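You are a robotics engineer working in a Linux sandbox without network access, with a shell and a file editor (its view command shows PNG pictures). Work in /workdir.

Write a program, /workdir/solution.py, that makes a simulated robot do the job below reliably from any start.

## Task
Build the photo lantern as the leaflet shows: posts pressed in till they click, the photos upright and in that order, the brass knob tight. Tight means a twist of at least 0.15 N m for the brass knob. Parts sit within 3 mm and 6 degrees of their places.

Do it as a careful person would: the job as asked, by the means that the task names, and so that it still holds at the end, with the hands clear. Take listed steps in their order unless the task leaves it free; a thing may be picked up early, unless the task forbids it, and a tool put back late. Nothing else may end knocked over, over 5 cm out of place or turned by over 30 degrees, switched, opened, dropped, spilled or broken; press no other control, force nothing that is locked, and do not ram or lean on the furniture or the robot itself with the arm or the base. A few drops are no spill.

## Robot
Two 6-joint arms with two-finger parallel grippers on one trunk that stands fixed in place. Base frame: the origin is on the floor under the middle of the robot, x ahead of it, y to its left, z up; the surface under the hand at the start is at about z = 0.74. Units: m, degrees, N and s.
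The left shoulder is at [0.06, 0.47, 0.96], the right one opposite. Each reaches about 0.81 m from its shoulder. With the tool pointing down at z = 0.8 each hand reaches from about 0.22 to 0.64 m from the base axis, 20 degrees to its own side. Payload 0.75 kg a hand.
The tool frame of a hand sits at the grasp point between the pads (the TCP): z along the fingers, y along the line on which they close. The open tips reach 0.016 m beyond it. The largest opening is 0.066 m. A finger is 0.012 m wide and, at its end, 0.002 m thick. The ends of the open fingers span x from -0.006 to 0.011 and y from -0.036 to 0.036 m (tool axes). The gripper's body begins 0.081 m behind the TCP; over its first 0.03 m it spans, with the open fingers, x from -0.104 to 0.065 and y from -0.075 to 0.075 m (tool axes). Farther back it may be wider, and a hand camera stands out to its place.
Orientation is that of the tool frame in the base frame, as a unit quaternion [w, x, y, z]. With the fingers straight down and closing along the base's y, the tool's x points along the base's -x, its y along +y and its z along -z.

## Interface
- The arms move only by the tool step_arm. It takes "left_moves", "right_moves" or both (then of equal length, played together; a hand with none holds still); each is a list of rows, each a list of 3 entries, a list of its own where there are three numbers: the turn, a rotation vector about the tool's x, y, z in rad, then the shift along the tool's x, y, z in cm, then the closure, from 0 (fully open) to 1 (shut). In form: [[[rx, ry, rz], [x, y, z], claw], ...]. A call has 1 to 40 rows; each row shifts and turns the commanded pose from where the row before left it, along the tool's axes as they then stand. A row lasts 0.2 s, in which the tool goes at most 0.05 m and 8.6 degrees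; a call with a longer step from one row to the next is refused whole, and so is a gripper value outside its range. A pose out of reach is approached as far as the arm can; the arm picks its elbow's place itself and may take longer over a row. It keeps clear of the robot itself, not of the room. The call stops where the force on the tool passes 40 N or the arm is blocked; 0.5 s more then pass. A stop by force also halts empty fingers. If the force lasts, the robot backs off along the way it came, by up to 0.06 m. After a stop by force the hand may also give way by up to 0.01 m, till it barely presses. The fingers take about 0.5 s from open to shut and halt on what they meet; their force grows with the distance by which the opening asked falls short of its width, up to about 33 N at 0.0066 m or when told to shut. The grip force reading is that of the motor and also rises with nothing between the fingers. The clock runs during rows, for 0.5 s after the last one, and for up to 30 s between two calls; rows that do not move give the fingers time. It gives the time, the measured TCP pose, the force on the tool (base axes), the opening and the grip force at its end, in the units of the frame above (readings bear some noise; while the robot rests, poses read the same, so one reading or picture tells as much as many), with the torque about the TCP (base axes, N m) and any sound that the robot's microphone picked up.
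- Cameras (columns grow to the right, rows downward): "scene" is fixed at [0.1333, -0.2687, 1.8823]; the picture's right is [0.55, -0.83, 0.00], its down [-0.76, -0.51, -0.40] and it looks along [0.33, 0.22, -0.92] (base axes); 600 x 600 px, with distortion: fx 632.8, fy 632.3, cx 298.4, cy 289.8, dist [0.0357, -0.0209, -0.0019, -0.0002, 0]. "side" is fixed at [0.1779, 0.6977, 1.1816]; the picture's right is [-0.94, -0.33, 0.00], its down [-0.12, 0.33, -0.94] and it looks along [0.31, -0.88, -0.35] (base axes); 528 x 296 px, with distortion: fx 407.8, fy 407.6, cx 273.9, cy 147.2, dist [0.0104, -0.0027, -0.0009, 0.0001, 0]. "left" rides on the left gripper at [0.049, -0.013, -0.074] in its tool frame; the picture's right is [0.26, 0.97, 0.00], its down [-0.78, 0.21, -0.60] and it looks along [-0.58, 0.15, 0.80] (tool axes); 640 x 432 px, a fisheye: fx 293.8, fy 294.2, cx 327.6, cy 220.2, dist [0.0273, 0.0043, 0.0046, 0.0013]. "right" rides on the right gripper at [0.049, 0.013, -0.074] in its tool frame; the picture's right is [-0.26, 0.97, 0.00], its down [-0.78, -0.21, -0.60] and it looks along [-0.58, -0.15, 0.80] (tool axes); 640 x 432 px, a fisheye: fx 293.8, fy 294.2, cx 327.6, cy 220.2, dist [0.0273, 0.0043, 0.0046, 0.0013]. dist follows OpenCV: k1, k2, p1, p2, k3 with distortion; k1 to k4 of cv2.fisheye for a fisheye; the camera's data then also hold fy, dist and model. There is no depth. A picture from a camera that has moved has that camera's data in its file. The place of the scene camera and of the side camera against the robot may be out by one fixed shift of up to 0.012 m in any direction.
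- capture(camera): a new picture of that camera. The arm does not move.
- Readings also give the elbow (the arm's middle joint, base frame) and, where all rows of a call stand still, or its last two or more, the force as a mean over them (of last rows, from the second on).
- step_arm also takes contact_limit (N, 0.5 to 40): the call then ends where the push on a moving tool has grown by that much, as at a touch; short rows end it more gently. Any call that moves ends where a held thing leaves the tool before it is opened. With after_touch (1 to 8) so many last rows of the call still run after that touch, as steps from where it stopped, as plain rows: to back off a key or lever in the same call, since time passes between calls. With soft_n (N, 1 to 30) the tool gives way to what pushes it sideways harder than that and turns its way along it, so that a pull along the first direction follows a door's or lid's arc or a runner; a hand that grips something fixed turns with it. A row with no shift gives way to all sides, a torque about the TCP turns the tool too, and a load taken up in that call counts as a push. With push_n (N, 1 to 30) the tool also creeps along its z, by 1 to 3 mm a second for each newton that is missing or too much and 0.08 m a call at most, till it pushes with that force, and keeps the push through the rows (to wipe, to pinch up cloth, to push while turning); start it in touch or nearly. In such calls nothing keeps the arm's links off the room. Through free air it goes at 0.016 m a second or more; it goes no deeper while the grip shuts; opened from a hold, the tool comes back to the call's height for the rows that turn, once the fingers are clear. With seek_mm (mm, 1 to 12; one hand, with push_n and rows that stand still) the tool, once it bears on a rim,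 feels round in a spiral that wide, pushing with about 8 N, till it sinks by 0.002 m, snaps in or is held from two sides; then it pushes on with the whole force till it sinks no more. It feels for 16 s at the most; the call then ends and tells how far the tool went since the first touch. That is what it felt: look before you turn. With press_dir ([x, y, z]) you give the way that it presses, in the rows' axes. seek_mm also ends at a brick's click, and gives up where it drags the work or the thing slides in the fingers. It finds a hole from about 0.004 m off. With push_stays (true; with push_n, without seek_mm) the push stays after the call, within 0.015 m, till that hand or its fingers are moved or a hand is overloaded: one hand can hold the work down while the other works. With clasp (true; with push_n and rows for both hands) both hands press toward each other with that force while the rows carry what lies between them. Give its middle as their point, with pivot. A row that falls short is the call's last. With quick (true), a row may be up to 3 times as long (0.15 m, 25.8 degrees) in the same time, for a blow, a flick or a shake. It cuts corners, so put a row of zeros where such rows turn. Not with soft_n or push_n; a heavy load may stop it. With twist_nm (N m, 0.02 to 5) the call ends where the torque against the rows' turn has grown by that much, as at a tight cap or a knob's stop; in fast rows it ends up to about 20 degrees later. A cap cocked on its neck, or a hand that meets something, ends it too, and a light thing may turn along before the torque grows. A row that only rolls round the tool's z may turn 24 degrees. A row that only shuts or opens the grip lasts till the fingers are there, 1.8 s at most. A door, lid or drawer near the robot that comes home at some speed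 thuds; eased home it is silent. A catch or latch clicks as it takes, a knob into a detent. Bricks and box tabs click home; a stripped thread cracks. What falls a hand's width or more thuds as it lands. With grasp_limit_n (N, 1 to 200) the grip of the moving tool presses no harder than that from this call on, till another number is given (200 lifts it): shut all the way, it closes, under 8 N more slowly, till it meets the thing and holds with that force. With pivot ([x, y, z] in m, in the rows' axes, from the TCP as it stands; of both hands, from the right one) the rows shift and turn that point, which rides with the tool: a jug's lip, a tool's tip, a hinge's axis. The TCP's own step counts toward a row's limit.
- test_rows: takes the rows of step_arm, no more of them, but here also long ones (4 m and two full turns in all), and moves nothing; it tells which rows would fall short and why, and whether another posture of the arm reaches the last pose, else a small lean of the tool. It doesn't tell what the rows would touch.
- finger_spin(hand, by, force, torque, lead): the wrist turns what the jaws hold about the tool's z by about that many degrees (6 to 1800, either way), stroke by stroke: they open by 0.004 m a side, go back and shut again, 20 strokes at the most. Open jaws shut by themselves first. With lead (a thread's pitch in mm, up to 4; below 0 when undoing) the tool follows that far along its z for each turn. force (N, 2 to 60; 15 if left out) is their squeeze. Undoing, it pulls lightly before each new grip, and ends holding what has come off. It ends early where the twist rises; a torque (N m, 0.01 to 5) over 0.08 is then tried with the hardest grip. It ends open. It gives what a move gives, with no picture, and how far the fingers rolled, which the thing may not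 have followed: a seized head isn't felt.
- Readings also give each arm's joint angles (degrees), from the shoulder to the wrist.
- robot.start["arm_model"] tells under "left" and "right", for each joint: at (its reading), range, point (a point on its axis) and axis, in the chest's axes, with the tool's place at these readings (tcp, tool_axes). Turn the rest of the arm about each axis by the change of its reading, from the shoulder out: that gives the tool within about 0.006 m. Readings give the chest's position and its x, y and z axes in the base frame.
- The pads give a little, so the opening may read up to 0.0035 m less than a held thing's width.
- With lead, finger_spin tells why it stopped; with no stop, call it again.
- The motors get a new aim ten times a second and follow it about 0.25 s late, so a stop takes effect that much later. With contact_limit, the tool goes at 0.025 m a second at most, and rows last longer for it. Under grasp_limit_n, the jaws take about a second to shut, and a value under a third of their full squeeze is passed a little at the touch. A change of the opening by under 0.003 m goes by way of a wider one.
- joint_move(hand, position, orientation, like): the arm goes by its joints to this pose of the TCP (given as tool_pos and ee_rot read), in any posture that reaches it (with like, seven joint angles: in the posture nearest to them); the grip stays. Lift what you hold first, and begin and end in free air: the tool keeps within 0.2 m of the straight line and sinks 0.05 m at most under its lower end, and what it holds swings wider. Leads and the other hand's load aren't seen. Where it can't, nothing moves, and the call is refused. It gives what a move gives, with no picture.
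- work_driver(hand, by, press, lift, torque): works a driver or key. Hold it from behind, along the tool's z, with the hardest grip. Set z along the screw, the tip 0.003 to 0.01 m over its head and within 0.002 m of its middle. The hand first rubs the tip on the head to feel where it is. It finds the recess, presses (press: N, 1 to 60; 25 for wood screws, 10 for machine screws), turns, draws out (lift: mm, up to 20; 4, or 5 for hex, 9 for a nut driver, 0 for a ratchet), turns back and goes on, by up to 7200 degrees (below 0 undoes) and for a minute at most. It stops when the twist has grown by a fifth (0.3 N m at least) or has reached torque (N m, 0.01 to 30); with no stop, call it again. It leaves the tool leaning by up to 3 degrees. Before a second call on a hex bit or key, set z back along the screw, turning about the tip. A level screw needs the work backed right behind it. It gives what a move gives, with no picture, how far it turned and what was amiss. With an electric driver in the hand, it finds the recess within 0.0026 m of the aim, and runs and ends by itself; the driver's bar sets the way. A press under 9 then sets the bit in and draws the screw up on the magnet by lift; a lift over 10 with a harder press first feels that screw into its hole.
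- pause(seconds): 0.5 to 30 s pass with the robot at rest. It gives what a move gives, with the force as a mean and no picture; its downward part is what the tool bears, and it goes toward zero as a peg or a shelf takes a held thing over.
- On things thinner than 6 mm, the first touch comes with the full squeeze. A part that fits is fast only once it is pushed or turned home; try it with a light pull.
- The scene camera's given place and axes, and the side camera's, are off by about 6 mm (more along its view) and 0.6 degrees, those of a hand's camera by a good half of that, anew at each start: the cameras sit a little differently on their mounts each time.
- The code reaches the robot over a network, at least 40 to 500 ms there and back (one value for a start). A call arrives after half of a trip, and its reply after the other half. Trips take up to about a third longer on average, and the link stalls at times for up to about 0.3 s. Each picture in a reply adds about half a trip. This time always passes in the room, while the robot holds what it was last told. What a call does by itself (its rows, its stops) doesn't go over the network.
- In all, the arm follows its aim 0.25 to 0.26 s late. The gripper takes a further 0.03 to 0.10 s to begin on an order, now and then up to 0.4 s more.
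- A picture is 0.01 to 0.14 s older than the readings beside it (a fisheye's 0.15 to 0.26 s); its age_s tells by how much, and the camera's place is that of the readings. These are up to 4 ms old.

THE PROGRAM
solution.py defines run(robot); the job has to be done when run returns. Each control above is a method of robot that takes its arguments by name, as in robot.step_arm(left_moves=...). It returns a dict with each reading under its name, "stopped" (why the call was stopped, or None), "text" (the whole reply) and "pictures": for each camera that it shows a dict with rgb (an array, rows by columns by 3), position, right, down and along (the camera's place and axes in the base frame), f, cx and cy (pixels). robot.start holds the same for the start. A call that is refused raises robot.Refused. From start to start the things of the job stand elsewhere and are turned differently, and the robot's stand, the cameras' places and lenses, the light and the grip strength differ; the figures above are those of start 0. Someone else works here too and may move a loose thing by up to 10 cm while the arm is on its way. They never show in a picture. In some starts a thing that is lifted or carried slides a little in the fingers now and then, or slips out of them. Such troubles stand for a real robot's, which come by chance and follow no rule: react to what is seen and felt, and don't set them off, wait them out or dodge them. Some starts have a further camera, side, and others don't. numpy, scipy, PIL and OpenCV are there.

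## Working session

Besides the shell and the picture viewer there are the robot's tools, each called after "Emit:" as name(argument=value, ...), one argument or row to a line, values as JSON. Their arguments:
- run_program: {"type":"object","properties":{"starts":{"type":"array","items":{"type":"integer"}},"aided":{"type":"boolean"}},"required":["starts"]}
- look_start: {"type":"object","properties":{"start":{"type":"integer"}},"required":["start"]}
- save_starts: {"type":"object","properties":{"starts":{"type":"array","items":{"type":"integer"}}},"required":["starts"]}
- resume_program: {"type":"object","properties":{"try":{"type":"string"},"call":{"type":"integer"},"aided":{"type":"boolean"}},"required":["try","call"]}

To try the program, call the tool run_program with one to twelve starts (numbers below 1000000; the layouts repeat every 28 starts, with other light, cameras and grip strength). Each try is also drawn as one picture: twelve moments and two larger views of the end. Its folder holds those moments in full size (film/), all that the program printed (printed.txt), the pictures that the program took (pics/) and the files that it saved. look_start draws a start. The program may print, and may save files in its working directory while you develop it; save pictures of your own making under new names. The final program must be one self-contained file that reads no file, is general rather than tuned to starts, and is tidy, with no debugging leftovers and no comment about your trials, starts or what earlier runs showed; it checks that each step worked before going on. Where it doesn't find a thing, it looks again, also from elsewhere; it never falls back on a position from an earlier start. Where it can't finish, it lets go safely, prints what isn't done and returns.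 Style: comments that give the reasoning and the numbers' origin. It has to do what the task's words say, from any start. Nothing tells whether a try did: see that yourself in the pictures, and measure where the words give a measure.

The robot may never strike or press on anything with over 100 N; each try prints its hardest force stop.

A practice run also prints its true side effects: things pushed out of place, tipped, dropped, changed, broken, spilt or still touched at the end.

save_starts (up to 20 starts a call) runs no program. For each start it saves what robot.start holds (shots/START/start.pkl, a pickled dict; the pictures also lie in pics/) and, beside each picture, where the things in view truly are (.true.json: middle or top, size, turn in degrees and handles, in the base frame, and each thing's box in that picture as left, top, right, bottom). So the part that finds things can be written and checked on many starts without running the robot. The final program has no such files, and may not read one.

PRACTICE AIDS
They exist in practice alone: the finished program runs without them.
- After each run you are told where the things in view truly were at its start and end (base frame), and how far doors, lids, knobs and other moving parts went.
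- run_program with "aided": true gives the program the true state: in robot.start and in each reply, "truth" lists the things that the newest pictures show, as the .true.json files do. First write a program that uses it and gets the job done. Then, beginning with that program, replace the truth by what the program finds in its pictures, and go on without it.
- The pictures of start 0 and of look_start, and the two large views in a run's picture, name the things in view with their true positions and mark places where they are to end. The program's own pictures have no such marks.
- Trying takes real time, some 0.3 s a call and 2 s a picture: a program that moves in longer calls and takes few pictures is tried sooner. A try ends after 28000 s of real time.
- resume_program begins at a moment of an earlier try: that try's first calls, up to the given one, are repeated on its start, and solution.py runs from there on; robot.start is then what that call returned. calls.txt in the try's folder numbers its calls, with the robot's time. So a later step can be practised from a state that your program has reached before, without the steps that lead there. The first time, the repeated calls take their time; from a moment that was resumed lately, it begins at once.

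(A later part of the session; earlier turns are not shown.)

Emit:
run_program(
  starts=[2,3,5,8,11,12,13,14,15,16],
)

```text
start 2: the program ran to its end; ended at 1210 s after 647 calls; force stops 0; side effects: none; picture: runs/018_start2/film.png
truly, at the start (base frame, m): weighted lantern base middle [0.519, -0.018, 0.764], turned 77.0 degrees; flameless votive middle [0.3, -0.082, 0.782], turned -129.0 degrees; spring photo middle [0.484, 0.108, 0.799], turned -91.0 degrees; summer photo middle [0.6, 0.232, 0.799], turned -91.0 degrees; autumn photo middle [0.485, 0.233, 0.799], turned -91.0 degrees; winter photo middle [0.599, 0.107, 0.799], turned -91.0 degrees; roof deck middle [0.34, 0.126, 0.78], turned 3.0 degrees; pitched roof middle [0.464, -0.188, 0.766], turned -78.0 degrees; roof cowl middle [0.387, -0.037, 0.755], turned 144.0 degrees; grooved post middle [0.593, -0.168, 0.812], turned -91.0 degrees; grooved post middle [0.593, -0.228, 0.812], turned -91.0 degrees; grooved post middle [0.592, -0.288, 0.812], turned -91.0 degrees; grooved post middle [0.592, -0.348, 0.812], turned -91.0 degrees; brass knob middle [0.54, -0.29, 0.759], turned 132.0 degrees; lantern project board middle [0.46, -0.041, 0.751], turned -91.0 degrees; yellow baby t-shirt middle [0.554, -0.928, 0.765], its own corners (two of the hem, then the upper outer ends) [[0.509, -0.907, 0.746], [0.541, -0.911, 0.747], [0.492, -0.898, 0.748], [0.584, -0.982, 0.746]], the middle of its top edge [0.561, -0.859, 0.747], 28% lying open
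truly, at the end (base frame, m): weighted lantern base middle [0.357, -0.04, 0.764], turned 75.0 degrees; flameless votive middle [0.357, -0.039, 0.807], turned -114.0 degrees; spring photo middle [0.4, -0.052, 0.829], turned -105.0 degrees; summer photo middle [0.369, 0.004, 0.829], turned -15.0 degrees; autumn photo middle [0.314, -0.027, 0.829], turned -105.0 degrees; winter photo middle [0.345, -0.083, 0.829], turned -15.0 degrees; roof deck middle [0.357, -0.04, 0.912], turned -16.0 degrees; pitched roof middle [0.357, -0.039, 0.908], turned -17.0 degrees; roof cowl middle [0.356, -0.039, 0.931], turned -116.0 degrees; grooved post middle [0.412, -0.008, 0.828], turned -16.0 degrees; grooved post middle [0.325, 0.016, 0.828], turned -16.0 degrees; grooved post middle [0.388, -0.095, 0.828], turned -16.0 degrees; grooved post middle [0.301, -0.071, 0.828], turned -15.0 degrees; brass knob middle [0.357, -0.04, 0.948], turned 132.0 degrees; yellow baby t-shirt middle [0.554, -0.928, 0.765], its own corners (two of the hem, then the upper outer ends) [[0.509, -0.907, 0.746], [0.541, -0.911, 0.747], [0.492, -0.898, 0.748], [0.584, -0.982, 0.746]], the middle of its top edge [0.561, -0.859, 0.747], 28% lying open; linen basket middle [0.545, -0.92, 0.757], turned -90.0 degrees
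The lantern is built.
real 2101 cpu 176

start 3: the program ran to its end; ended at 1200 s after 619 calls; force stops 1, the hardest at 55 N; side effects: pl cowl is still touched; pl knob is still touched; picture: runs/018_start3/film.png
truly, at the start (base frame, m): weighted lantern base middle [0.51, -0.035, 0.764], turned -90.0 degrees; flameless votive middle [0.599, -0.429, 0.773], turned 64.0 degrees; spring photo middle [0.492, 0.115, 0.799], turned -90.0 degrees; summer photo middle [0.607, 0.24, 0.799], turned -90.0 degrees; autumn photo middle [0.492, 0.24, 0.799], turned -90.0 degrees; winter photo middle [0.607, 0.115, 0.799], turned -90.0 degrees; roof deck middle [0.343, 0.126, 0.78], turned -4.0 degrees; pitched roof middle [0.404, -0.354, 0.766], turned 90.0 degrees; roof cowl middle [0.502, -0.172, 0.755], turned -78.0 degrees; grooved post middle [0.605, -0.16, 0.812], turned -90.0 degrees; grooved post middle [0.605, -0.22, 0.812], turned -90.0 degrees; grooved post middle [0.605, -0.28, 0.812], turned -90.0 degrees; grooved post middle [0.605, -0.34, 0.812], turned -90.0 degrees; brass knob middle [0.313, -0.081, 0.759], turned -10.0 degrees; lantern project board middle [0.47, -0.035, 0.751], turned -90.0 degrees; yellow baby t-shirt middle [0.553, -0.928, 0.765], its own corners (two of the hem, then the upper outer ends) [[0.509, -0.907, 0.746], [0.541, -0.911, 0.747], [0.491, -0.898, 0.748], [0.584, -0.982, 0.746]], the middle of its top edge [0.561, -0.859, 0.747], 28% lying open
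truly, at the end (base frame, m): weighted lantern base middle [0.366, -0.027, 0.764], turned -103.0 degrees; flameless votive middle [0.366, -0.027, 0.807], turned 140.0 degrees; spring photo middle [0.376, 0.016, 0.829], turned -13.0 degrees; summer photo middle [0.323, -0.017, 0.829], turned -103.0 degrees; autumn photo middle [0.356, -0.071, 0.829], turned -13.0 degrees; winter photo middle [0.41, -0.037, 0.829], turned -103.0 degrees; roof deck middle [0.319, -0.705, 0.988], turned 122.0 degrees; pitched roof middle [0.319, -0.704, 0.984], turned -149.0 degrees; roof cowl middle [0.319, -0.705, 1.007], turned 12.0 degrees; grooved post middle [0.42, 0.007, 0.828], turned -15.0 degrees; grooved post middle [0.332, 0.027, 0.828], turned -14.0 degrees; grooved post middle [0.4, -0.081, 0.828], turned -14.0 degrees; grooved post middle [0.312, -0.061, 0.828], turned -13.0 degrees; brass knob middle [0.32, -0.705, 1.029], turned 158.0 degrees; yellow baby t-shirt middle [0.553, -0.928, 0.765], its own corners (two of the hem, then the upper outer ends) [[0.509, -0.907, 0.746], [0.541, -0.911, 0.747], [0.491, -0.898, 0.748], [0.584, -0.982, 0.746]], the middle of its top edge [0.561, -0.859, 0.747], 28% lying open; linen basket middle [0.545, -0.92, 0.757], turned -90.0 degrees
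fit the knob: stopped in row 34 (right hand): the held thing left the tool; the commanded pose is now the measured one
fit the knob: the base isn't where it was
fit the knob: stopped in row 38 (right hand): the force on the tool passed its limit at 55 N (the readings are from after the stop); the commanded pose is now the measured one
fit the knob: the knob can't be brought there as it is held
fit the knob: the knob can't be brought there as it is held
fit the knob: the right hand's picture doesn't show what it should
Not done: fit the knob, tighten the knob
real 2036 cpu 173

start 5: the program ran to its end; ended at 1988 s after 1076 calls; force stops 0; side effects: none; picture: runs/018_start5/film.png
truly, at the start (base frame, m): weighted lantern base middle [0.413, 0.067, 0.764], turned -84.0 degrees; flameless votive middle [0.407, -0.357, 0.782], turned -90.0 degrees; spring photo middle [0.494, 0.114, 0.799], turned -90.0 degrees; summer photo middle [0.608, 0.239, 0.799], turned -90.0 degrees; autumn photo middle [0.493, 0.239, 0.799], turned -90.0 degrees; winter photo middle [0.609, 0.114, 0.799], turned -90.0 degrees; roof deck middle [0.378, 0.274, 0.78], turned -141.0 degrees; pitched roof middle [0.475, -0.098, 0.766], turned 137.0 degrees; roof cowl middle [0.544, -0.249, 0.755], turned -111.0 degrees; grooved post middle [0.607, -0.161, 0.812], turned -90.0 degrees; grooved post middle [0.607, -0.221, 0.812], turned -90.0 degrees; grooved post middle [0.607, -0.281, 0.812], turned -90.0 degrees; grooved post middle [0.608, -0.341, 0.812], turned -90.0 degrees; brass knob middle [0.321, -0.142, 0.759], turned 76.0 degrees; yellow baby t-shirt middle [0.554, -0.928, 0.765], its own corners (two of the hem, then the upper outer ends) [[0.509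, -0.907, 0.746], [0.541, -0.911, 0.747], [0.492, -0.898, 0.748], [0.584, -0.982, 0.746]], the middle of its top edge [0.561, -0.859, 0.747], 28% lying open; linen basket middle [0.545, -0.92, 0.757], turned -90.0 degrees
truly, at the end (base frame, m): weighted lantern base middle [0.363, -0.042, 0.764], turned -109.0 degrees; flameless votive middle [0.363, -0.042, 0.807], turned -34.0 degrees; spring photo middle [0.378, 0.0, 0.829], turned -19.0 degrees; summer photo middle [0.321, -0.027, 0.829], turned -109.0 degrees; autumn photo middle [0.349, -0.085, 0.829], turned -19.0 degrees; winter photo middle [0.406, -0.057, 0.829], turned -109.0 degrees; roof deck middle [0.363, -0.042, 0.912], turned 160.0 degrees; pitched roof middle [0.363, -0.042, 0.908], turned 68.0 degrees; roof cowl middle [0.363, -0.042, 0.931], turned -71.0 degrees; grooved post middle [0.421, -0.014, 0.828], turned -19.0 degrees; grooved post middle [0.336, 0.016, 0.828], turned -20.0 degrees; grooved post middle [0.391, -0.099, 0.828], turned -20.0 degrees; grooved post middle [0.306, -0.069, 0.828], turned -20.0 degrees; brass knob middle [0.363, -0.042, 0.947], turned -44.0 degrees; yellow baby t-shirt middle [0.554, -0.928, 0.765], its own corners (two of the hem, then the upper outer ends) [[0.509, -0.907, 0.746], [0.541, -0.911, 0.747], [0.492, -0.898, 0.748], [0.584, -0.982, 0.746]], the middle of its top edge [0.561, -0.859, 0.747], 28% lying open; linen basket middle [0.545, -0.92, 0.757], turned -90.0 degrees
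fit the cowl: the cowl isn't where it was
tighten the knob: the knob doesn't come tight
The lantern is built.
real 3927 cpu 206

start 8: the program ran to its end; ended at 1303 s after 617 calls; force stops 0; side effects: none; picture: runs/018_start8/film.png
truly, at the start (base frame, m): weighted lantern base middle [0.355, 0.048, 0.764], turned -92.0 degrees; flameless votive middle [0.541, -0.112, 0.782], turned 46.0 degrees; spring photo middle [0.492, 0.165, 0.799], turned -90.0 degrees; summer photo middle [0.607, 0.29, 0.799], turned -90.0 degrees; autumn photo middle [0.492, 0.29, 0.799], turned -90.0 degrees; winter photo middle [0.607, 0.165, 0.799], turned -90.0 degrees; roof deck middle [0.377, 0.297, 0.78], turned 73.0 degrees; pitched roof middle [0.339, -0.091, 0.766], turned -90.0 degrees; roof cowl middle [0.486, 0.052, 0.755], turned -143.0 degrees; grooved post middle [0.605, -0.11, 0.812], turned -90.0 degrees; grooved post middle [0.605, -0.17, 0.812], turned -90.0 degrees; grooved post middle [0.605, -0.23, 0.812], turned -90.0 degrees; grooved post middle [0.605, -0.29, 0.812], turned -90.0 degrees; brass knob middle [0.361, -0.26, 0.759], turned 55.0 degrees; lantern project board middle [0.47, 0.015, 0.751], turned -90.0 degrees; yellow baby t-shirt middle [0.553, -0.878, 0.765], its own corners (two of the hem, then the upper outer ends) [[0.509, -0.857, 0.746], [0.541, -0.861, 0.747], [0.491, -0.848, 0.748], [0.584, -0.932, 0.746]], the middle of its top edge [0.561, -0.809, 0.747], 28% lying open
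truly, at the end (base frame, m): weighted lantern base middle [0.369, -0.008, 0.764], turned -96.0 degrees; flameless votive middle [0.37, -0.009, 0.807], turned 99.0 degrees; spring photo middle [0.415, -0.013, 0.829], turned -96.0 degrees; summer photo middle [0.375, 0.036, 0.829], turned -6.0 degrees; autumn photo middle [0.325, -0.004, 0.829], turned -96.0 degrees; winter photo middle [0.614, 0.181, 0.808], turned -92.0 degrees; roof deck middle [0.376, 0.297, 0.78], turned 73.0 degrees; pitched roof middle [0.469, -0.235, 0.766], turned 180.0 degrees; roof cowl middle [0.485, 0.052, 0.755], turned -143.0 degrees; grooved post middle [0.419, 0.031, 0.828], turned -8.0 degrees; grooved post middle [0.33, 0.041, 0.828], turned -7.0 degrees; grooved post middle [0.409, -0.058, 0.828], turned -7.0 degrees; grooved post middle [0.32, -0.048, 0.828], turned -7.0 degrees; brass knob middle [0.361, -0.26, 0.759], turned 55.0 degrees; yellow baby t-shirt middle [0.553, -0.878, 0.765], its own corners (two of the hem, then the upper outer ends) [[0.509, -0.857, 0.746], [0.541, -0.861, 0.747], [0.491, -0.848, 0.748], [0.584, -0.932, 0.746]], the middle of its top edge [0.561, -0.809, 0.747], 28% lying open; linen basket middle [0.545, -0.87, 0.757], turned -90.0 degrees
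fit the white photo: the white photo sticks
fit the white photo: stopped in row 5 (left hand): the arm was blocked; the commanded pose is now the measured one
fit the white photo: the white photo isn't where it was
fit the white photo: the fingers didn't close on the white photo
fit the white photo: no hand can bring the white photo there
fit the white photo: no hand can bring the white photo there
Not done: fit the white photo, fit the deck, fit the roof, fit the cowl, fit the knob, tighten the knob
real 2049 cpu 195

start 11: the program ran to its end; ended at 1748 s after 769 calls; force stops 0; side effects: none; picture: runs/018_start11/film.png
truly, at the start (base frame, m): weighted lantern base middle [0.537, 0.004, 0.764], turned -132.0 degrees; flameless votive middle [0.321, -0.106, 0.782], turned 108.0 degrees; spring photo middle [0.492, 0.156, 0.799], turned -91.0 degrees; summer photo middle [0.609, 0.279, 0.799], turned -91.0 degrees; autumn photo middle [0.494, 0.281, 0.799], turned -91.0 degrees; winter photo middle [0.607, 0.154, 0.799], turned -91.0 degrees; roof deck middle [0.362, 0.264, 0.78], turned -169.0 degrees; pitched roof middle [0.347, -0.22, 0.766], turned -23.0 degrees; roof cowl middle [0.333, 0.045, 0.755], turned 48.0 degrees; grooved post middle [0.601, -0.121, 0.812], turned -91.0 degrees; grooved post middle [0.6, -0.181, 0.812], turned -91.0 degrees; grooved post middle [0.599, -0.241, 0.812], turned -91.0 degrees; grooved post middle [0.598, -0.301, 0.812], turned -91.0 degrees; brass knob middle [0.487, -0.343, 0.759], turned 103.0 degrees; lantern project board middle [0.468, 0.006, 0.751], turned -91.0 degrees
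truly, at the end (base frame, m): weighted lantern base middle [0.357, -0.031, 0.764], turned -105.0 degrees; flameless votive middle [0.357, -0.031, 0.807], turned 123.0 degrees; spring photo middle [0.401, -0.043, 0.829], turned -105.0 degrees; summer photo middle [0.369, 0.012, 0.829], turned -15.0 degrees; autumn photo middle [0.314, -0.02, 0.829], turned -105.0 degrees; winter photo middle [0.346, -0.075, 0.829], turned -15.0 degrees; roof deck middle [0.357, -0.031, 0.912], turned 164.0 degrees; pitched roof middle [0.357, -0.031, 0.908], turned -17.0 degrees; roof cowl middle [0.357, -0.032, 0.931], turned -34.0 degrees; grooved post middle [0.412, 0.0, 0.828], turned -16.0 degrees; grooved post middle [0.325, 0.024, 0.828], turned -16.0 degrees; grooved post middle [0.389, -0.086, 0.828], turned -15.0 degrees; grooved post middle [0.302, -0.063, 0.828], turned -15.0 degrees; brass knob middle [0.357, -0.031, 0.947], turned 18.0 degrees; yellow baby t-shirt middle [0.553, -0.878, 0.765], its own corners (two of the hem, then the upper outer ends) [[0.509, -0.857, 0.746], [0.541, -0.861, 0.747], [0.491, -0.848, 0.748], [0.584, -0.932, 0.746]], the middle of its top edge [0.561, -0.809, 0.747], 28% lying open; linen basket middle [0.545, -0.87, 0.757], turned -90.0 degrees
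fit the roof: stopped in row 8 (right hand): the held thing left the tool; the commanded pose is now the measured one
The lantern is built.
real 2767 cpu 191

start 12: the program ran to its end; ended at 1246 s after 666 calls; force stops 0; side effects: none; picture: runs/018_start12/film.png
truly, at the start (base frame, m): weighted lantern base middle [0.46, 0.065, 0.764], turned -90.0 degrees; flameless votive middle [0.423, -0.166, 0.782], turned -85.0 degrees; spring photo middle [0.442, 0.215, 0.799], turned -90.0 degrees; summer photo middle [0.557, 0.34, 0.799], turned -90.0 degrees; autumn photo middle [0.442, 0.34, 0.799], turned -90.0 degrees; winter photo middle [0.557, 0.215, 0.799], turned -90.0 degrees; roof deck middle [0.363, 0.311, 0.78], turned 97.0 degrees; pitched roof middle [0.318, -0.209, 0.766], turned 180.0 degrees; roof cowl middle [0.348, 0.132, 0.755], turned -152.0 degrees; grooved post middle [0.555, -0.06, 0.812], turned -90.0 degrees; grooved post middle [0.555, -0.12, 0.812], turned -90.0 degrees; grooved post middle [0.555, -0.18, 0.812], turned -90.0 degrees; grooved post middle [0.555, -0.24, 0.812], turned -90.0 degrees; brass knob middle [0.34, -0.064, 0.759], turned -178.0 degrees; lantern project board middle [0.42, 0.065, 0.751], turned -90.0 degrees
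truly, at the end (base frame, m): weighted lantern base middle [0.314, -0.003, 0.764], turned -106.0 degrees; flameless votive middle [0.314, -0.003, 0.807], turned -55.0 degrees; spring photo middle [0.358, -0.016, 0.829], turned -106.0 degrees; summer photo middle [0.327, 0.04, 0.829], turned -16.0 degrees; autumn photo middle [0.271, 0.009, 0.829], turned -106.0 degrees; winter photo middle [0.302, -0.046, 0.829], turned -16.0 degrees; roof deck middle [0.314, -0.003, 0.912], turned -17.0 degrees; pitched roof middle [0.315, -0.002, 0.908], turned 162.0 degrees; roof cowl middle [0.315, -0.002, 0.931], turned -66.0 degrees; grooved post middle [0.37, 0.028, 0.828], turned -17.0 degrees; grooved post middle [0.283, 0.053, 0.828], turned -17.0 degrees; grooved post middle [0.345, -0.058, 0.828], turned -17.0 degrees; grooved post middle [0.259, -0.033, 0.828], turned -16.0 degrees; brass knob middle [0.314, -0.003, 0.947], turned 152.0 degrees; yellow baby t-shirt middle [0.503, -0.828, 0.765], its own corners (two of the hem, then the upper outer ends) [[0.459, -0.807, 0.746], [0.491, -0.811, 0.747], [0.441, -0.798, 0.748], [0.534, -0.882, 0.746]], the middle of its top edge [0.511, -0.759, 0.747], 28% lying open; linen basket middle [0.495, -0.82, 0.757], turned -90.0 degrees
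The lantern is built.
real 2179 cpu 182

start 13: the program ran to its end; ended at 1298 s after 620 calls; force stops 0; side effects: pl winter is still touched; picture: runs/018_start13/film.png
truly, at the start (base frame, m): weighted lantern base middle [0.371, 0.116, 0.764], turned 85.0 degrees; flameless votive middle [0.399, -0.028, 0.782], turned -176.0 degrees; spring photo middle [0.492, 0.115, 0.799], turned -90.0 degrees; summer photo middle [0.607, 0.24, 0.799], turned -90.0 degrees; autumn photo middle [0.492, 0.24, 0.799], turned -90.0 degrees; winter photo middle [0.607, 0.115, 0.799], turned -90.0 degrees; roof deck middle [0.385, 0.286, 0.78], turned -158.0 degrees; pitched roof middle [0.423, -0.31, 0.766], turned 157.0 degrees; roof cowl middle [0.517, -0.191, 0.755], turned 82.0 degrees; grooved post middle [0.605, -0.16, 0.812], turned -90.0 degrees; grooved post middle [0.605, -0.22, 0.812], turned -90.0 degrees; grooved post middle [0.605, -0.28, 0.812], turned -90.0 degrees; grooved post middle [0.605, -0.34, 0.812], turned -90.0 degrees; brass knob middle [0.336, -0.033, 0.759], turned 26.0 degrees; lantern project board middle [0.47, -0.035, 0.751], turned -90.0 degrees; yellow baby t-shirt middle [0.554, -0.928, 0.765], its own corners (two of the hem, then the upper outer ends) [[0.509, -0.907, 0.746], [0.541, -0.911, 0.747], [0.492, -0.898, 0.748], [0.584, -0.982, 0.746]], the middle of its top edge [0.561, -0.859, 0.747], 28% lying open
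truly, at the end (base frame, m): weighted lantern base middle [0.365, 0.062, 0.764], turned 96.0 degrees; flameless votive middle [0.365, 0.062, 0.807], turned -139.0 degrees; spring photo middle [0.41, 0.067, 0.829], turned -84.0 degrees; summer photo middle [0.36, 0.107, 0.829], turned 6.0 degrees; autumn photo middle [0.32, 0.057, 0.829], turned -84.0 degrees; winter photo middle [0.277, 0.69, 0.994], turned 1.0 degrees; roof deck middle [0.384, 0.286, 0.78], turned -158.0 degrees; pitched roof middle [0.423, -0.31, 0.766], turned 157.0 degrees; roof cowl middle [0.517, -0.191, 0.755], turned 82.0 degrees; grooved post middle [0.404, 0.112, 0.828], turned 6.0 degrees; grooved post middle [0.315, 0.102, 0.828], turned 6.0 degrees; grooved post middle [0.414, 0.023, 0.828], turned 6.0 degrees; grooved post middle [0.325, 0.013, 0.828], turned 6.0 degrees; brass knob middle [0.545, 0.341, 0.75], turned 41.0 degrees; yellow baby t-shirt middle [0.554, -0.928, 0.765], its own corners (two of the hem, then the upper outer ends) [[0.509, -0.907, 0.746], [0.541, -0.911, 0.747], [0.492, -0.898, 0.748], [0.584, -0.982, 0.746]], the middle of its top edge [0.561, -0.859, 0.747], 28% lying open; linen basket middle [0.545, -0.92, 0.757], turned -90.0 degrees
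bring the base within reach: the votive isn't where it was
fit the white photo: the white photo doesn't go in
fit the white photo: the left hand's picture doesn't show what it should
fit the white photo: the left hand's picture doesn't show what it should
fit the white photo: the left hand's picture doesn't show what it should
fit the white photo: the left hand's picture doesn't show what it should
fit the white photo: the left hand's picture doesn't show what it should
Not done: fit the white photo, fit the deck, fit the roof, fit the cowl, fit the knob, tighten the knob
real 2054 cpu 188

start 14: the program ran to its end; ended at 1268 s after 659 calls; force stops 0; side effects: none; picture: runs/018_start14/film.png
truly, at the start (base frame, m): weighted lantern base middle [0.372, 0.059, 0.764], turned -160.0 degrees; flameless votive middle [0.631, -0.308, 0.777], turned -70.0 degrees; spring photo middle [0.492, 0.215, 0.799], turned -90.0 degrees; summer photo middle [0.607, 0.34, 0.799], turned -90.0 degrees; autumn photo middle [0.492, 0.34, 0.799], turned -90.0 degrees; winter photo middle [0.607, 0.215, 0.799], turned -90.0 degrees; roof deck middle [0.404, 0.31, 0.78], turned -13.0 degrees; pitched roof middle [0.343, -0.189, 0.766], turned -164.0 degrees; roof cowl middle [0.466, -0.208, 0.755], turned -104.0 degrees; grooved post middle [0.605, -0.06, 0.812], turned -90.0 degrees; grooved post middle [0.605, -0.12, 0.812], turned -90.0 degrees; grooved post middle [0.605, -0.18, 0.812], turned -90.0 degrees; grooved post middle [0.605, -0.24, 0.812], turned -90.0 degrees; brass knob middle [0.468, -0.06, 0.759], turned 111.0 degrees; lantern project board middle [0.47, 0.065, 0.751], turned -90.0 degrees; yellow baby t-shirt middle [0.553,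 -0.828, 0.765], its own corners (two of the hem, then the upper outer ends) [[0.509, -0.807, 0.746], [0.541, -0.811, 0.747], [0.491, -0.798, 0.748], [0.584, -0.882, 0.746]], the middle of its top edge [0.561, -0.759, 0.747], 28% lying open
truly, at the end (base frame, m): weighted lantern base middle [0.368, -0.037, 0.764], turned 165.0 degrees; flameless votive middle [0.369, -0.037, 0.807], turned 3.0 degrees; spring photo middle [0.38, 0.007, 0.829], turned -15.0 degrees; summer photo middle [0.325, -0.026, 0.829], turned -105.0 degrees; autumn photo middle [0.357, -0.081, 0.829], turned -15.0 degrees; winter photo middle [0.412, -0.049, 0.829], turned -105.0 degrees; roof deck middle [0.368, -0.037, 0.912], turned 74.0 degrees; pitched roof middle [0.369, -0.037, 0.908], turned -106.0 degrees; roof cowl middle [0.369, -0.037, 0.931], turned -65.0 degrees; grooved post middle [0.424, -0.006, 0.828], turned -16.0 degrees; grooved post middle [0.337, 0.018, 0.828], turned -16.0 degrees; grooved post middle [0.4, -0.092, 0.828], turned -16.0 degrees; grooved post middle [0.313, -0.069, 0.828], turned -16.0 degrees; brass knob middle [0.368, -0.037, 0.947], turned 68.0 degrees; yellow baby t-shirt middle [0.553, -0.828, 0.765], its own corners (two of the hem, then the upper outer ends) [[0.509, -0.807, 0.746], [0.541, -0.811, 0.747], [0.491, -0.798, 0.748], [0.584, -0.882, 0.746]], the middle of its top edge [0.561, -0.759, 0.747], 28% lying open; linen basket middle [0.545, -0.82, 0.757], turned -90.0 degrees
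The lantern is built.
real 2201 cpu 163

start 15: the program ran to its end; ended at 1026 s after 404 calls; force stops 0; side effects: none; picture: runs/018_start15/film.png
truly, at the start (base frame, m): weighted lantern base middle [0.461, -0.047, 0.764], turned 2.0 degrees; flameless votive middle [0.489, 0.261, 0.782], turned -95.0 degrees; spring photo middle [0.442, 0.265, 0.799], turned -90.0 degrees; summer photo middle [0.557, 0.39, 0.799], turned -90.0 degrees; autumn photo middle [0.442, 0.39, 0.799], turned -90.0 degrees; winter photo middle [0.557, 0.265, 0.799], turned -90.0 degrees; roof deck middle [0.336, 0.386, 0.78], turned -135.0 degrees; pitched roof middle [0.343, -0.184, 0.766], turned -170.0 degrees; roof cowl middle [0.277, 0.159, 0.755], turned 88.0 degrees; grooved post middle [0.555, -0.01, 0.812], turned -90.0 degrees; grooved post middle [0.555, -0.07, 0.812], turned -90.0 degrees; grooved post middle [0.555, -0.13, 0.812], turned -90.0 degrees; grooved post middle [0.555, -0.19, 0.812], turned -90.0 degrees; brass knob middle [0.312, 0.06, 0.759], turned -177.0 degrees; yellow baby t-shirt middle [0.504, -0.778, 0.765], its own corners (two of the hem, then the upper outer ends) [[0.459, -0.757, 0.746], [0.491, -0.761, 0.747], [0.442, -0.748, 0.748], [0.534, -0.832, 0.746]], the middle of its top edge [0.511, -0.709, 0.747], 28% lying open; linen basket middle [0.495, -0.77, 0.757], turned -90.0 degrees
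truly, at the end (base frame, m): weighted lantern base middle [0.314, 0.054, 0.764], turned -7.0 degrees; flameless votive middle [0.52, 0.317, 0.769], turned 18.0 degrees; spring photo middle [0.441, 0.265, 0.799], turned -90.0 degrees; summer photo middle [0.556, 0.39, 0.799], turned -90.0 degrees; autumn photo middle [0.441, 0.39, 0.799], turned -90.0 degrees; winter photo middle [0.556, 0.265, 0.799], turned -90.0 degrees; roof deck middle [0.336, 0.386, 0.78], turned -135.0 degrees; pitched roof middle [0.343, -0.184, 0.766], turned -170.0 degrees; roof cowl middle [0.277, 0.159, 0.755], turned 88.0 degrees; grooved post middle [0.364, 0.093, 0.828], turned -7.0 degrees; grooved post middle [0.275, 0.104, 0.828], turned -8.0 degrees; grooved post middle [0.353, 0.003, 0.828], turned -8.0 degrees; grooved post middle [0.264, 0.015, 0.828], turned -8.0 degrees; brass knob middle [0.422, 0.162, 0.759], turned -72.0 degrees; yellow baby t-shirt middle [0.504, -0.778, 0.765], its own corners (two of the hem, then the upper outer ends) [[0.459, -0.757, 0.746], [0.491, -0.761, 0.747], [0.442, -0.748, 0.748], [0.534, -0.832, 0.746]], the middle of its top edge [0.511, -0.709, 0.747], 28% lying open; linen basket middle [0.495, -0.77, 0.757], turned -90.0 degrees
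fit the votive: stopped in row 8 (left hand): the held thing left the tool; the commanded pose is now the measured one
fit the votive: the votive isn't where it was
fit the votive: the votive isn't where it was
fit the votive: the votive isn't where it was
fit the votive: the votive isn't where it was
fit the votive: the votive isn't where it was
Not done: fit the votive, fit the green photo, fit the blue photo, fit the orange photo, fit the white photo, fit the deck, fit the roof, fit the cowl, fit the knob, tighten the knob
real 1515 cpu 155

start 16: the program ran to its end; ended at 1218 s after 638 calls; force stops 0; side effects: none; picture: runs/018_start16/film.png
truly, at the start (base frame, m): weighted lantern base middle [0.409, -0.101, 0.764], turned 75.0 degrees; flameless votive middle [0.416, -0.304, 0.782], turned -133.0 degrees; spring photo middle [0.442, 0.065, 0.799], turned -90.0 degrees; summer photo middle [0.557, 0.19, 0.799], turned -90.0 degrees; autumn photo middle [0.442, 0.19, 0.799], turned -90.0 degrees; winter photo middle [0.557, 0.065, 0.799], turned -90.0 degrees; roof deck middle [0.345, 0.149, 0.78], turned 40.0 degrees; pitched roof middle [0.308, -0.394, 0.766], turned 105.0 degrees; roof cowl middle [0.278, -0.169, 0.755], turned -13.0 degrees; grooved post middle [0.555, -0.21, 0.812], turned -90.0 degrees; grooved post middle [0.555, -0.27, 0.812], turned -90.0 degrees; grooved post middle [0.555, -0.33, 0.812], turned -90.0 degrees; grooved post middle [0.555, -0.39, 0.812], turned -90.0 degrees; brass knob middle [0.414, -0.389, 0.759], turned 150.0 degrees; lantern project board middle [0.42, -0.085, 0.751], turned -90.0 degrees
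truly, at the end (base frame, m): weighted lantern base middle [0.319, -0.025, 0.764], turned 61.0 degrees; flameless votive middle [0.319, -0.025, 0.807], turned -102.0 degrees; spring photo middle [0.358, -0.047, 0.829], turned -119.0 degrees; summer photo middle [0.341, 0.013, 0.829], turned -29.0 degrees; autumn photo middle [0.28, -0.004, 0.829], turned -119.0 degrees; winter photo middle [0.297, -0.065, 0.829], turned -29.0 degrees; roof deck middle [0.319, -0.025, 0.912], turned 60.0 degrees; pitched roof middle [0.319, -0.025, 0.908], turned 150.0 degrees; roof cowl middle [0.319, -0.026, 0.931], turned 121.0 degrees; grooved post middle [0.38, -0.008, 0.828], turned -30.0 degrees; grooved post middle [0.301, 0.036, 0.828], turned -29.0 degrees; grooved post middle [0.336, -0.087, 0.828], turned -30.0 degrees; grooved post middle [0.257, -0.043, 0.828], turned -30.0 degrees; brass knob middle [0.319, -0.025, 0.947], turned 86.0 degrees; yellow baby t-shirt middle [0.504, -0.978, 0.765], its own corners (two of the hem, then the upper outer ends) [[0.46, -0.957, 0.746], [0.491, -0.961, 0.747], [0.442, -0.948, 0.748], [0.534, -1.032, 0.746]], the middle of its top edge [0.511, -0.909, 0.747], 28% lying open; linen basket middle [0.495, -0.97, 0.757], turned -90.0 degrees
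The lantern is built.
real 2120 cpu 174
```

```bash
cd /workdir/runs && for s in 2 3 5 8 11 12 13 14 15 16; do echo "== $s"; grep -E "SLID|TROUBLE|MOVE|RELEASED" 018_start$s/log.txt | sed 's/  */ /g; s/array//g' | awk '/RELEASED/{printf "%s; ", substr($0,10); next}{print substr($0,1,170)}'; echo; done | cut -c1-420; ls 018_start3; tail -5 018_start2/printed.txt
```

```text
== 2
MOVE cowl [406. -36. 749.] [ 352. -189. 749.]
MOVE votive [320. -79. 749.] [ 351. -289. 749.]
 #218 t400 look r [0.7 0.1 0.3] [ 0. -0.1 -0.1] VOT=0.57/137 0.59 1.1s SLID [-1.7 -2. 0.5] [-1.2 0.4 0.1]
[ 0.84 1.42 -1.3 ] 1.1; [-0.59 0.12 -0.08] 0.2; [ 0.62 0.14 -0.05] 0.2;  #372 t656 look l [0.4 0.2 0.4] [ 0.1 -0. -0. ] ORA=0.60/69 0.52 pos:0.32/173 vot:0.30/46 BAS=0.52/865 1.6s SLID [-1.8 0. 1.1] [ 1. -1.5 0.6]
[ 0.57 0.24 -0.11] 0.4;  #419 t734 look l [0.7 0.3 0.3] [ 0. -0.2 0. ] WHI=0.66/47 0.53 pos:0.39/286 BAS=0.56/999 1.5s SLID [-2.4 -0.6 0.7] [ 0.4 -0. 0.4]
[-0.14 -0.55 0.14] 0.4; [ 0.26 -1.23 0.03] 0.3; [-0.34 0.54 0.7 ] 0.1; [ 0.41 -0.33 -0.27] 0.8; 
== 3
MOVE knob [311. -76. 749.] [ 318. -156. 749.]
[ 1. -0.37 -1.48] 0.9; [-0.07 -0.7 -0.09] 0.2; [ 0.1 -0.42 -0.12] 0.3; [-0.18 -0.43 -0.32] 0.1; [ 0.09 -0.16 0.47] 0.3; [ 0.65 -0.06 0.13] 0.1; [-0.49 0.76 0.63] 0.1; [ 0.51 -0.18 -0.39] 0.7; TROUBLE 543 fit the knob stopped in row 34 (right hand): the held thing left the tool; the commanded pose is now the measured one
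 #589 t1139 look r [0.5 0.1 0.6] [ 0. 0. -0.1] KNO=0.43/72 0.34 dec:0.11/90 roo:0.09/148 cow:0.14/38 BAS=0.19/304 2.0s SLID [ 0.1 -0.7 -3.4] [1.1 1.4 0. ]
TROUBLE 593 fit the knob the base isn't where it was
TROUBLE 598 fit the knob stopped in row 38 (right hand): the force on the tool passed its limit at 55 N (the readings are from after the stop); the commanded pose is now 
 #601 t1168 look r [ 1. -0.5 0.9] [ 0. -0.2 -0.1] KNO=0.38/76 0.34 boa:0.34/344 0.9s SLID [-0.7 0.1 -3.5] [-0. 0.8 0. ]
TROUBLE 602 fit the knob the knob can't be brought there as it is held
TROUBLE 606 fit the knob the knob can't be brought there as it is held
TROUBLE 612 fit the knob the right hand's picture doesn't show what it should

== 5
MOVE roof [ 459. -119. 749.] [ 407. -257. 749.]
 #129 t267 look r [ 0.2 -0.1 0.9] [ 0. -0. -0.1] POS=0.72/243 0.77 1.2s SLID [ 4.5 2.2 10.5] [-0.5 1.3 -0.9]
[ 0.55 0.34 -1.59] 0.9; [-0.13 -0.68 0.01] 0.5; [0.19 0.02 0.01] 0.2;  #364 t669 look l [-0.2 -0.1 0.6] [ 0. 0. -0.1] ORA=0.67/172 0.57 BAS=0.74/271 1.4s SLID [3.3 0.3 5.7] [-0.3 1.2 -0.1]
 #404 t724 look l [-0.1 -0.1 -0.1] [ 0.1 -0.1 0.1] ORA=0.72/50 0.59 pos:0.24/92 BAS=0.63/776 1.5s SLID [-4.6 -0.6 2. ] [ 0.3 -0.6 0.4]
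[-0.31 -0.38 -0.27] 0.2; [ 0.27 -0.06 0.29] 0.5; [ 0.34 -0.08 0.39] 0.2; [-0.54 0.68 0.38] 0.1; TROUBLE 562 fit the cowl the cowl isn't where it was
[-0.01 -0.6 -0.64] 0.6; MOVE knob [ 306. -165. 749.] [ 481. -156. 749.]
 #619 t1083 look r [0.1 0. 0.7] [ 0. -0. -0.1] KNO=0.51/58 0.63 1.0s SLID [-0.6 -2.2 -0.1] [-0. 0.1 0. ]
TROUBLE 874 tighten the knob the knob doesn't come tight

== 8
MOVE roof [ 329. -106. 749.] [ 459. -250. 749.]
 #222 t483 look r [0.1 0.3 1.2] [ 0.1 -0. -0.1] VOT=0.63/130 0.79 1.0s SLID [-0.7 -1.9 -0.1] [-0.4 0. 0. ]
[ 0.82 -0.01 -1.37] 0.7; [ 0.47 0.13 -0.13] 0.2; [-0.54 -0.49 0.05] 0.3; [ 0.36 -0.47 -0.31] 0.6;  #401 t834 look l [-0.5 -0.1 -0.5] [ 0. 0. -0.] WHI=0.61/77 0.57 BAS=0.65/414 1.3s SLID [-5.8 -1.6 9.5] [-1.9 -9. -0.5]
 #450 t912 look l [-0.3 -0.1 0.3] [-0.1 -0. 0. ] WHI=0.48/83 0.56 BAS=0.63/631 1.2s SLID [ 2.7 -0.3 -0.6] [0.1 1.8 0.3]
TROUBLE 461 fit the white photo the white photo sticks
 #506 t1022 look l [ 1.2 -0.1 1.6] [-0. 0. 0.1] WHI=0.38/92 0.58 pos:0.32/42 1.2s SLID [ 0.4 0.5 -0.4] [-1.4 -0.2 -2.9]
TROUBLE 508 fit the white photo stopped in row 5 (left hand): the arm was blocked; the commanded pose is now the measured one
 #512 t1033 look l [ 0.4 -0.3 0.7] [0. 0. 0.] WHI=0.54/97 0.58 1.1s SLID [-4.4 0.2 11.8] [-1.6 -1.5 1. ]
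TROUBLE 548 fit the white photo the white photo isn't where it was
TROUBLE 596 fit the white photo the fingers didn't close on the white photo
TROUBLE 611 fit the white photo no hand can bring the white photo there
TROUBLE 613 fit the white photo no hand can bring the white photo there

== 11
MOVE cowl [328. 38. 749.] [544. 397. 740.]
MOVE votive [ 315. -113. 749.] [ 484. -177. 749.]
 #82 t240 look l [ 0.5 0.2 -0.2] [-0.1 0. 0.1] BAS=0.63/365 0.59 1.2s SLID [-1.2 -0.2 1.6] [1.2 0.4 0.6]
 #146 t381 look r [0.3 0.2 1.2] [ 0. -0.1 0. ] POS=0.70/254 0.77 1.2s SLID [1.9 0.9 5. ] [-0.2 -0. -0.8]
 #188 t467 look r [-0.6 -0. 0.6] [0.1 0. 0.1] POS=0.63/254 0.63 gre:0.38/26 BAS=0.65/241 1.6s SLID [ 0.8 -0.1 2.8] [-0.4 0.1 -0. ]
 #265 t615 look r [0.6 0.1 0.8] [ 0. -0.1 -0. ] VOT=0.62/129 0.72 1.0s SLID [-0.3 -2.2 1.2] [-1.1 0.4 0.1]
[ 0.78 1.25 -1.36] 1.2; [ 0.25 -0.16 -0.05] 0.3; [ 0.29 -0.68 -0.14] 0.2; [ 0.21 -0.67 -0.21] 0.7; [ 0.37 -0.73 0.4 ] 0.5; [ 0.78 -0.92 0.21] 0.2; TROUBLE 546 fit the roof stopped in row 8 (right hand): the held thing left the tool; the commanded pose is now the measured one
 #566 t1232 look r [ 0.6 -1.3 0.7] [-0.1 -0.2 -0.2] ROO=0.63/299 0.55 1.3s SLID [0.5 0. 2.6] [-0.1 0.4 0.1]
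[-0.25 0.57 0.55] 0.1; [ 0.19 -0.45 -0.35] 0.1; 
== 12
MOVE knob [341. -61. 749.] [ 446. -258. 749.]
 #160 t334 look r [0.2 0.2 2.1] [ 0.3 0. -0. ] POS=0.57/247 0.52 BAS=0.57/267 1.4s SLID [ 0.7 -0.1 2.9] [-0.8 0.1 0.2]
 #215 t421 look r [ 0.4 -0.3 0.4] [-0. 0. 0.] VOT=0.58/129 0.58 1.1s SLID [-2. -0.7 1.2] [-0.9 0.3 0.1]
[ 0.54 -0.12 -1.67] 0.8;  #256 t496 look l [-0.1 -0.3 0.4] [-0.1 -0. -0.1] GRE=0.63/134 0.57 BAS=0.65/228 1.4s SLID [ 1.7 -0. 5.6] [ 0.3 0.3 -0. ]
 #276 t527 look l [-0.4 -0.3 0.2] [ 0.1 -0. -0. ] GRE=0.63/74 0.60 BAS=0.61/656 1.5s SLID [2.3 0.3 1. ] [ 1.4 -5.2 0.5]
[ 0.37 -0.58 -0. ] 0.4; [-0.53 -0.35 0.1 ] 0.2; [0.43 0.51 0.13] 0.5; [ 0.67 -0.15 -0.08] 0.6; [-0.2 -0.13 0.15] 0.2;  #468 t827 look r [ 1.1 -1. 0.7] [-0.1 -0.2 -0.3] ROO=0.62/299 0.47 1.0s SLID [0.9 0. 5.1] [-0.1 0.5 0.1]
[0.3 0.26 0.34] 0.1; [ 0.46 -0.56 0.32] 0.6; 
== 13
MOVE knob [333. -27. 749.] [540. 349. 740.]
MOVE votive [397. -20. 749.] [366. 173. 749.]
TROUBLE 65 bring the base within reach the votive isn't where it was
MOVE votive [352. -60. 749.] [366. 173. 749.]
 #81 t248 look l [0. 0.1 0.9] [-0.1 -0.1 -0. ] VOT=0.50/147 0.58 1.0s SLID [-1.9 0.1 0.9] [-0.1 1.7 0. ]
 #145 t385 look r [-0.2 -0.4 -1.3] [-0.1 0.1 -0. ] POS=0.56/242 0.56 boa:0.32/292 BAS=0.60/415 1.4s SLID [ 0.8 -0. 2.5] [ 0.1 0. -0. ]
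[ 1.56 -1.92 -1.76] 2.2; [ 0.53 -0.47 -0.16] 0.4; [ 0.17 -0.13 -0.03] 0.1; [ 0.48 -0.54 -0.21] 0.6;  #428 t952 look l [0.9 0.5 1.6] [ 0.2 0. -0.1] WHI=0.61/138 0.53 BAS=0.59/359 1.4s SLID [0.6 0.2 4.4] [-0.3 -1.6 -0.1]
 #534 t1131 look l [-0.3 -0.6 -0.1] [0.1 0.1 0.2] WHI=0.66/145 0.52 pos:0.40/51 BAS=0.60/423 1.4s SLID [-0.3 -0.3 -0.5] [-0. 6.4 0.2]
 #556 t1170 look l [ 0.3 -0.1 1. ] [-0.1 -0. 0.1] WHI=0.68/150 0.52 BAS=0.61/347 1.4s SLID [ 0.4 0.3 -0. ] [ 0. 9.4 -0. ]
TROUBLE 564 fit the white photo the white photo doesn't go in
 #568 t1192 look l [-0.4 0. 0.7] [-0.1 -0.1 0. ] WHI=0.61/149 0.50 1.1s SLID [-0.3 -0.2 -2.3] [-0.1 10.2 0.3]
TROUBLE 574 fit the white photo the left hand's picture doesn't show what it should
TROUBLE 581 fit the white photo the left hand's picture doesn't show what it should
 #592 t1242 look l [-0.1 0.3 -0.6] [-0. 0.1 0.1] WHI=0.72/134 0.28 boa:0.24/499 1.3s SLID [7.2 0.1 4.2] [-0. 1.9 0.1]
 #590 t1242 look l [ 0. 0.4 -1. ] [-0.1 0.1 0.2] WHI=0.72/134 0.28 boa:0.24/499 2.3s SLID [7.2 0.1 4.2] [-0.1 1.9 0.1]
TROUBLE 593 fit the white photo the left hand's picture doesn't show what it should
TROUBLE 600 fit the white photo the left hand's picture doesn't show what it should
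TROUBLE 612 fit the white photo the left hand's picture doesn't show what it should

== 14
[ 0.78 0.6 -1.57] 1.0; [-0.3 0.23 -0.17] 0.2; [-0.06 -1.23 0.15] 0.6; [-0.2 -0.58 -0.22] 0.1; [-0.12 0.02 0.08] 0.0; [ 0.13 -0.41 0.26] 0.2; [0.56 0.73 0.28] 0.0; [ 0.03 0.15 -0.6 ] 0.4; MOVE knob [480. -63. 749.] [ 506. -137. 749.]

== 15
MOVE knob [319. 67. 749.] [428. 172. 749.]
 #113 t289 look r [0.6 0.3 1.2] [ 0.1 -0.1 -0. ] POS=0.73/242 0.77 1.3s SLID [4.9 0.4 9. ] [ 0.1 1.9 -0.6]
 #116 t298 look r [-0.1 0.3 -0.2] [0.1 0. 0. ] POS=0.61/197 0.62 BAS=0.73/391 1.3s SLID [ 4.5 0.5 12.3] [-1.4 -3.9 1. ]
TROUBLE 223 fit the votive stopped in row 8 (left hand): the held thing left the tool; the commanded pose is now the measured one
TROUBLE 259 fit the votive the votive isn't where it was
TROUBLE 294 fit the votive the votive isn't where it was
TROUBLE 330 fit the votive the votive isn't where it was
TROUBLE 366 fit the votive the votive isn't where it was
TROUBLE 401 fit the votive the votive isn't where it was

== 16
 #182 t356 look r [ 0.4 0.3 -0. ] [-0. -0.1 -0.1] VOT=0.59/132 0.73 1.0s SLID [-1.6 -1.3 1.1] [-1.2 0.5 0.1]
[ 1.59 0.81 -1.8 ] 1.5; [ 0.45 -0.05 -0.33] 0.3; [-0.11 -0.34 -0.16] 0.1; [ 0.64 0.31 -0.06] 0.5; [-0.2 -0.69 0.31] 0.7; [ 0.34 0. -0.02] 0.1; [ 0.63 -0.07 0.45] 0.0; [-0.34 -0.15 -0.35] 0.2; 
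calls.txt
film
film.png
log.txt
pics
printed.txt
rec.pkl
solution.py
The lantern is built.
real 2101 cpu 176
```

```bash
cd /workdir/runs && awk '/PART knob/{p=1} p' 018_start3/log.txt | sed 's/  */ /g' | cut -c1-220 | head -50
```

```text
PART knob 1.52
TAKE knob ('right', 0) 516
 travel right 0.04 0.08 0.0 38 [0.03 0.01]
 #518 t974 look r [0.7 0.4 0.1] [-0.1 -0.1 -0.3] 0.65 KNO=0.43/66 0.9s
 #521 t979 look r [ 0.2 -0.6 -0.6] [-0.1 0.1 0. ] 0.61 kno:0.39/82 KNO=0.38/82 0.8s
 width 0.0246
 #526 t987 look r [0.4 0.7 1.1] [ 0.2 -0.1 0.1] KNO=0.52/74 0.72 0.8s
BRING knob 1.08 0.0
 travel right 0.04 0.08 0.0 20 [0.01 0.01]
 #529 t994 look r [-0.8 0.3 -0.5] [0.2 0. 0.2] KNO=0.46/74 0.49 BAS=0.56/295 1.3s
 #533 t1000 look r [-0.1 -0.1 -0.3] [-0. -0. 0.] KNO=0.49/74 0.47 BAS=0.55/325 1.3s
 #542 settled False [-0.2 -0.3 7.1] [ 0. 0.2 -0.2] [4.2 4. 0.3] 
TROUBLE 543 fit the knob stopped in row 34 (right hand): the held thing left the tool; the commanded pose is now the measured one
 travel right None 0 0.0 30 [0.03 0.03]
 found knob 0.3 [368. -20. 937.]
 travel right None 0 0.0 13 [0.03 0.03]
 #551 t1040 look r [0.3 1.1 1. ] [ 0.1 0.1 -0. ] 0.47 0.1s
 found knob 0.1 [ 280. -370. 744.]
 travel left None 0 0.0 13 [0.03 0.03]
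 #554 t1047 look l [-0.5 0. -1. ] [ 0.2 0. -0.2] 0.46 0.1s
 found knob 0.11 [295. 334. 740.]
 travel right None 0 0.0 15 [0.03 0.03]
 #557 t1053 look r [-0. -0.3 0.2] [-0.2 0. 0.1] 0.48 0.1s
 found knob 0.13 [ 276. -368. 740.]
 travel left None 0 0.0 15 [0.03 0.03]
 #560 t1060 look l [ 0.7 -0.4 -0.2] [-0.2 -0.1 -0.2] 0.46 0.1s
 found knob 0.12 [ 324. -591. 740.]
 travel left None 0 0.0 16 [0.03 0.03]
 travel right None 0 0.0 15 [0.03 0.03]
 #564 t1071 look r [-0.7 0.4 -0.9] [ 0. -0.1 -0.1] 0.42 bas:0.34/80 0.1s
 found knob 0.13 [362. 327. 745.]
 travel right None 0 0.0 24 [0.03 0.03]
 travel left None 0 0.0 24 [0.03 0.03]
 #568 t1085 look l [ 0.1 -0.1 1.3] [-0.2 0.1 -0.1] 0.54 pos:0.39/39 0.1s
 found knob 0.0 False
 travel left None 0 0.0 24 [0.03 0.03]
 travel right None 0 0.0 17 [0.03 0.03]
 #572 t1098 look r [0.7 0.2 1.4] [ 0.2 -0. -0. ] 0.38 boa:0.38/845 0.1s
 found knob 0.09 [ 481. -393. 744.]
 travel right None 0 0.0 17 [0.03 0.03]
 travel left None 0 0.0 17 [0.03 0.03]
 #576 t1110 look l [-0.1 -0.4 -0.6] [0.2 0. 0. ] 0.47 0.1s
 found knob 0.1 [664. 294. 740.]
PART knob 2.35
TAKE knob ('right', 0) 577
 travel left None 0 0.0 17 [0.03 0.03]
 travel right None 0 0.0 29 [0.03 0.02]
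 #580 t1125 look r [-1. -0.1 -1.1] [-0.2 -0.3 0.1] 0.49 kno:0.19/64 KNO=0.41/64 1.0s
 #584 t1131 look r [ 0.3 0.2 -0.2] [ 0. -0.1 -0. ] 0.50 kno:0.25/77 KNO=0.29/82 1.1s
 width 0.0235
```

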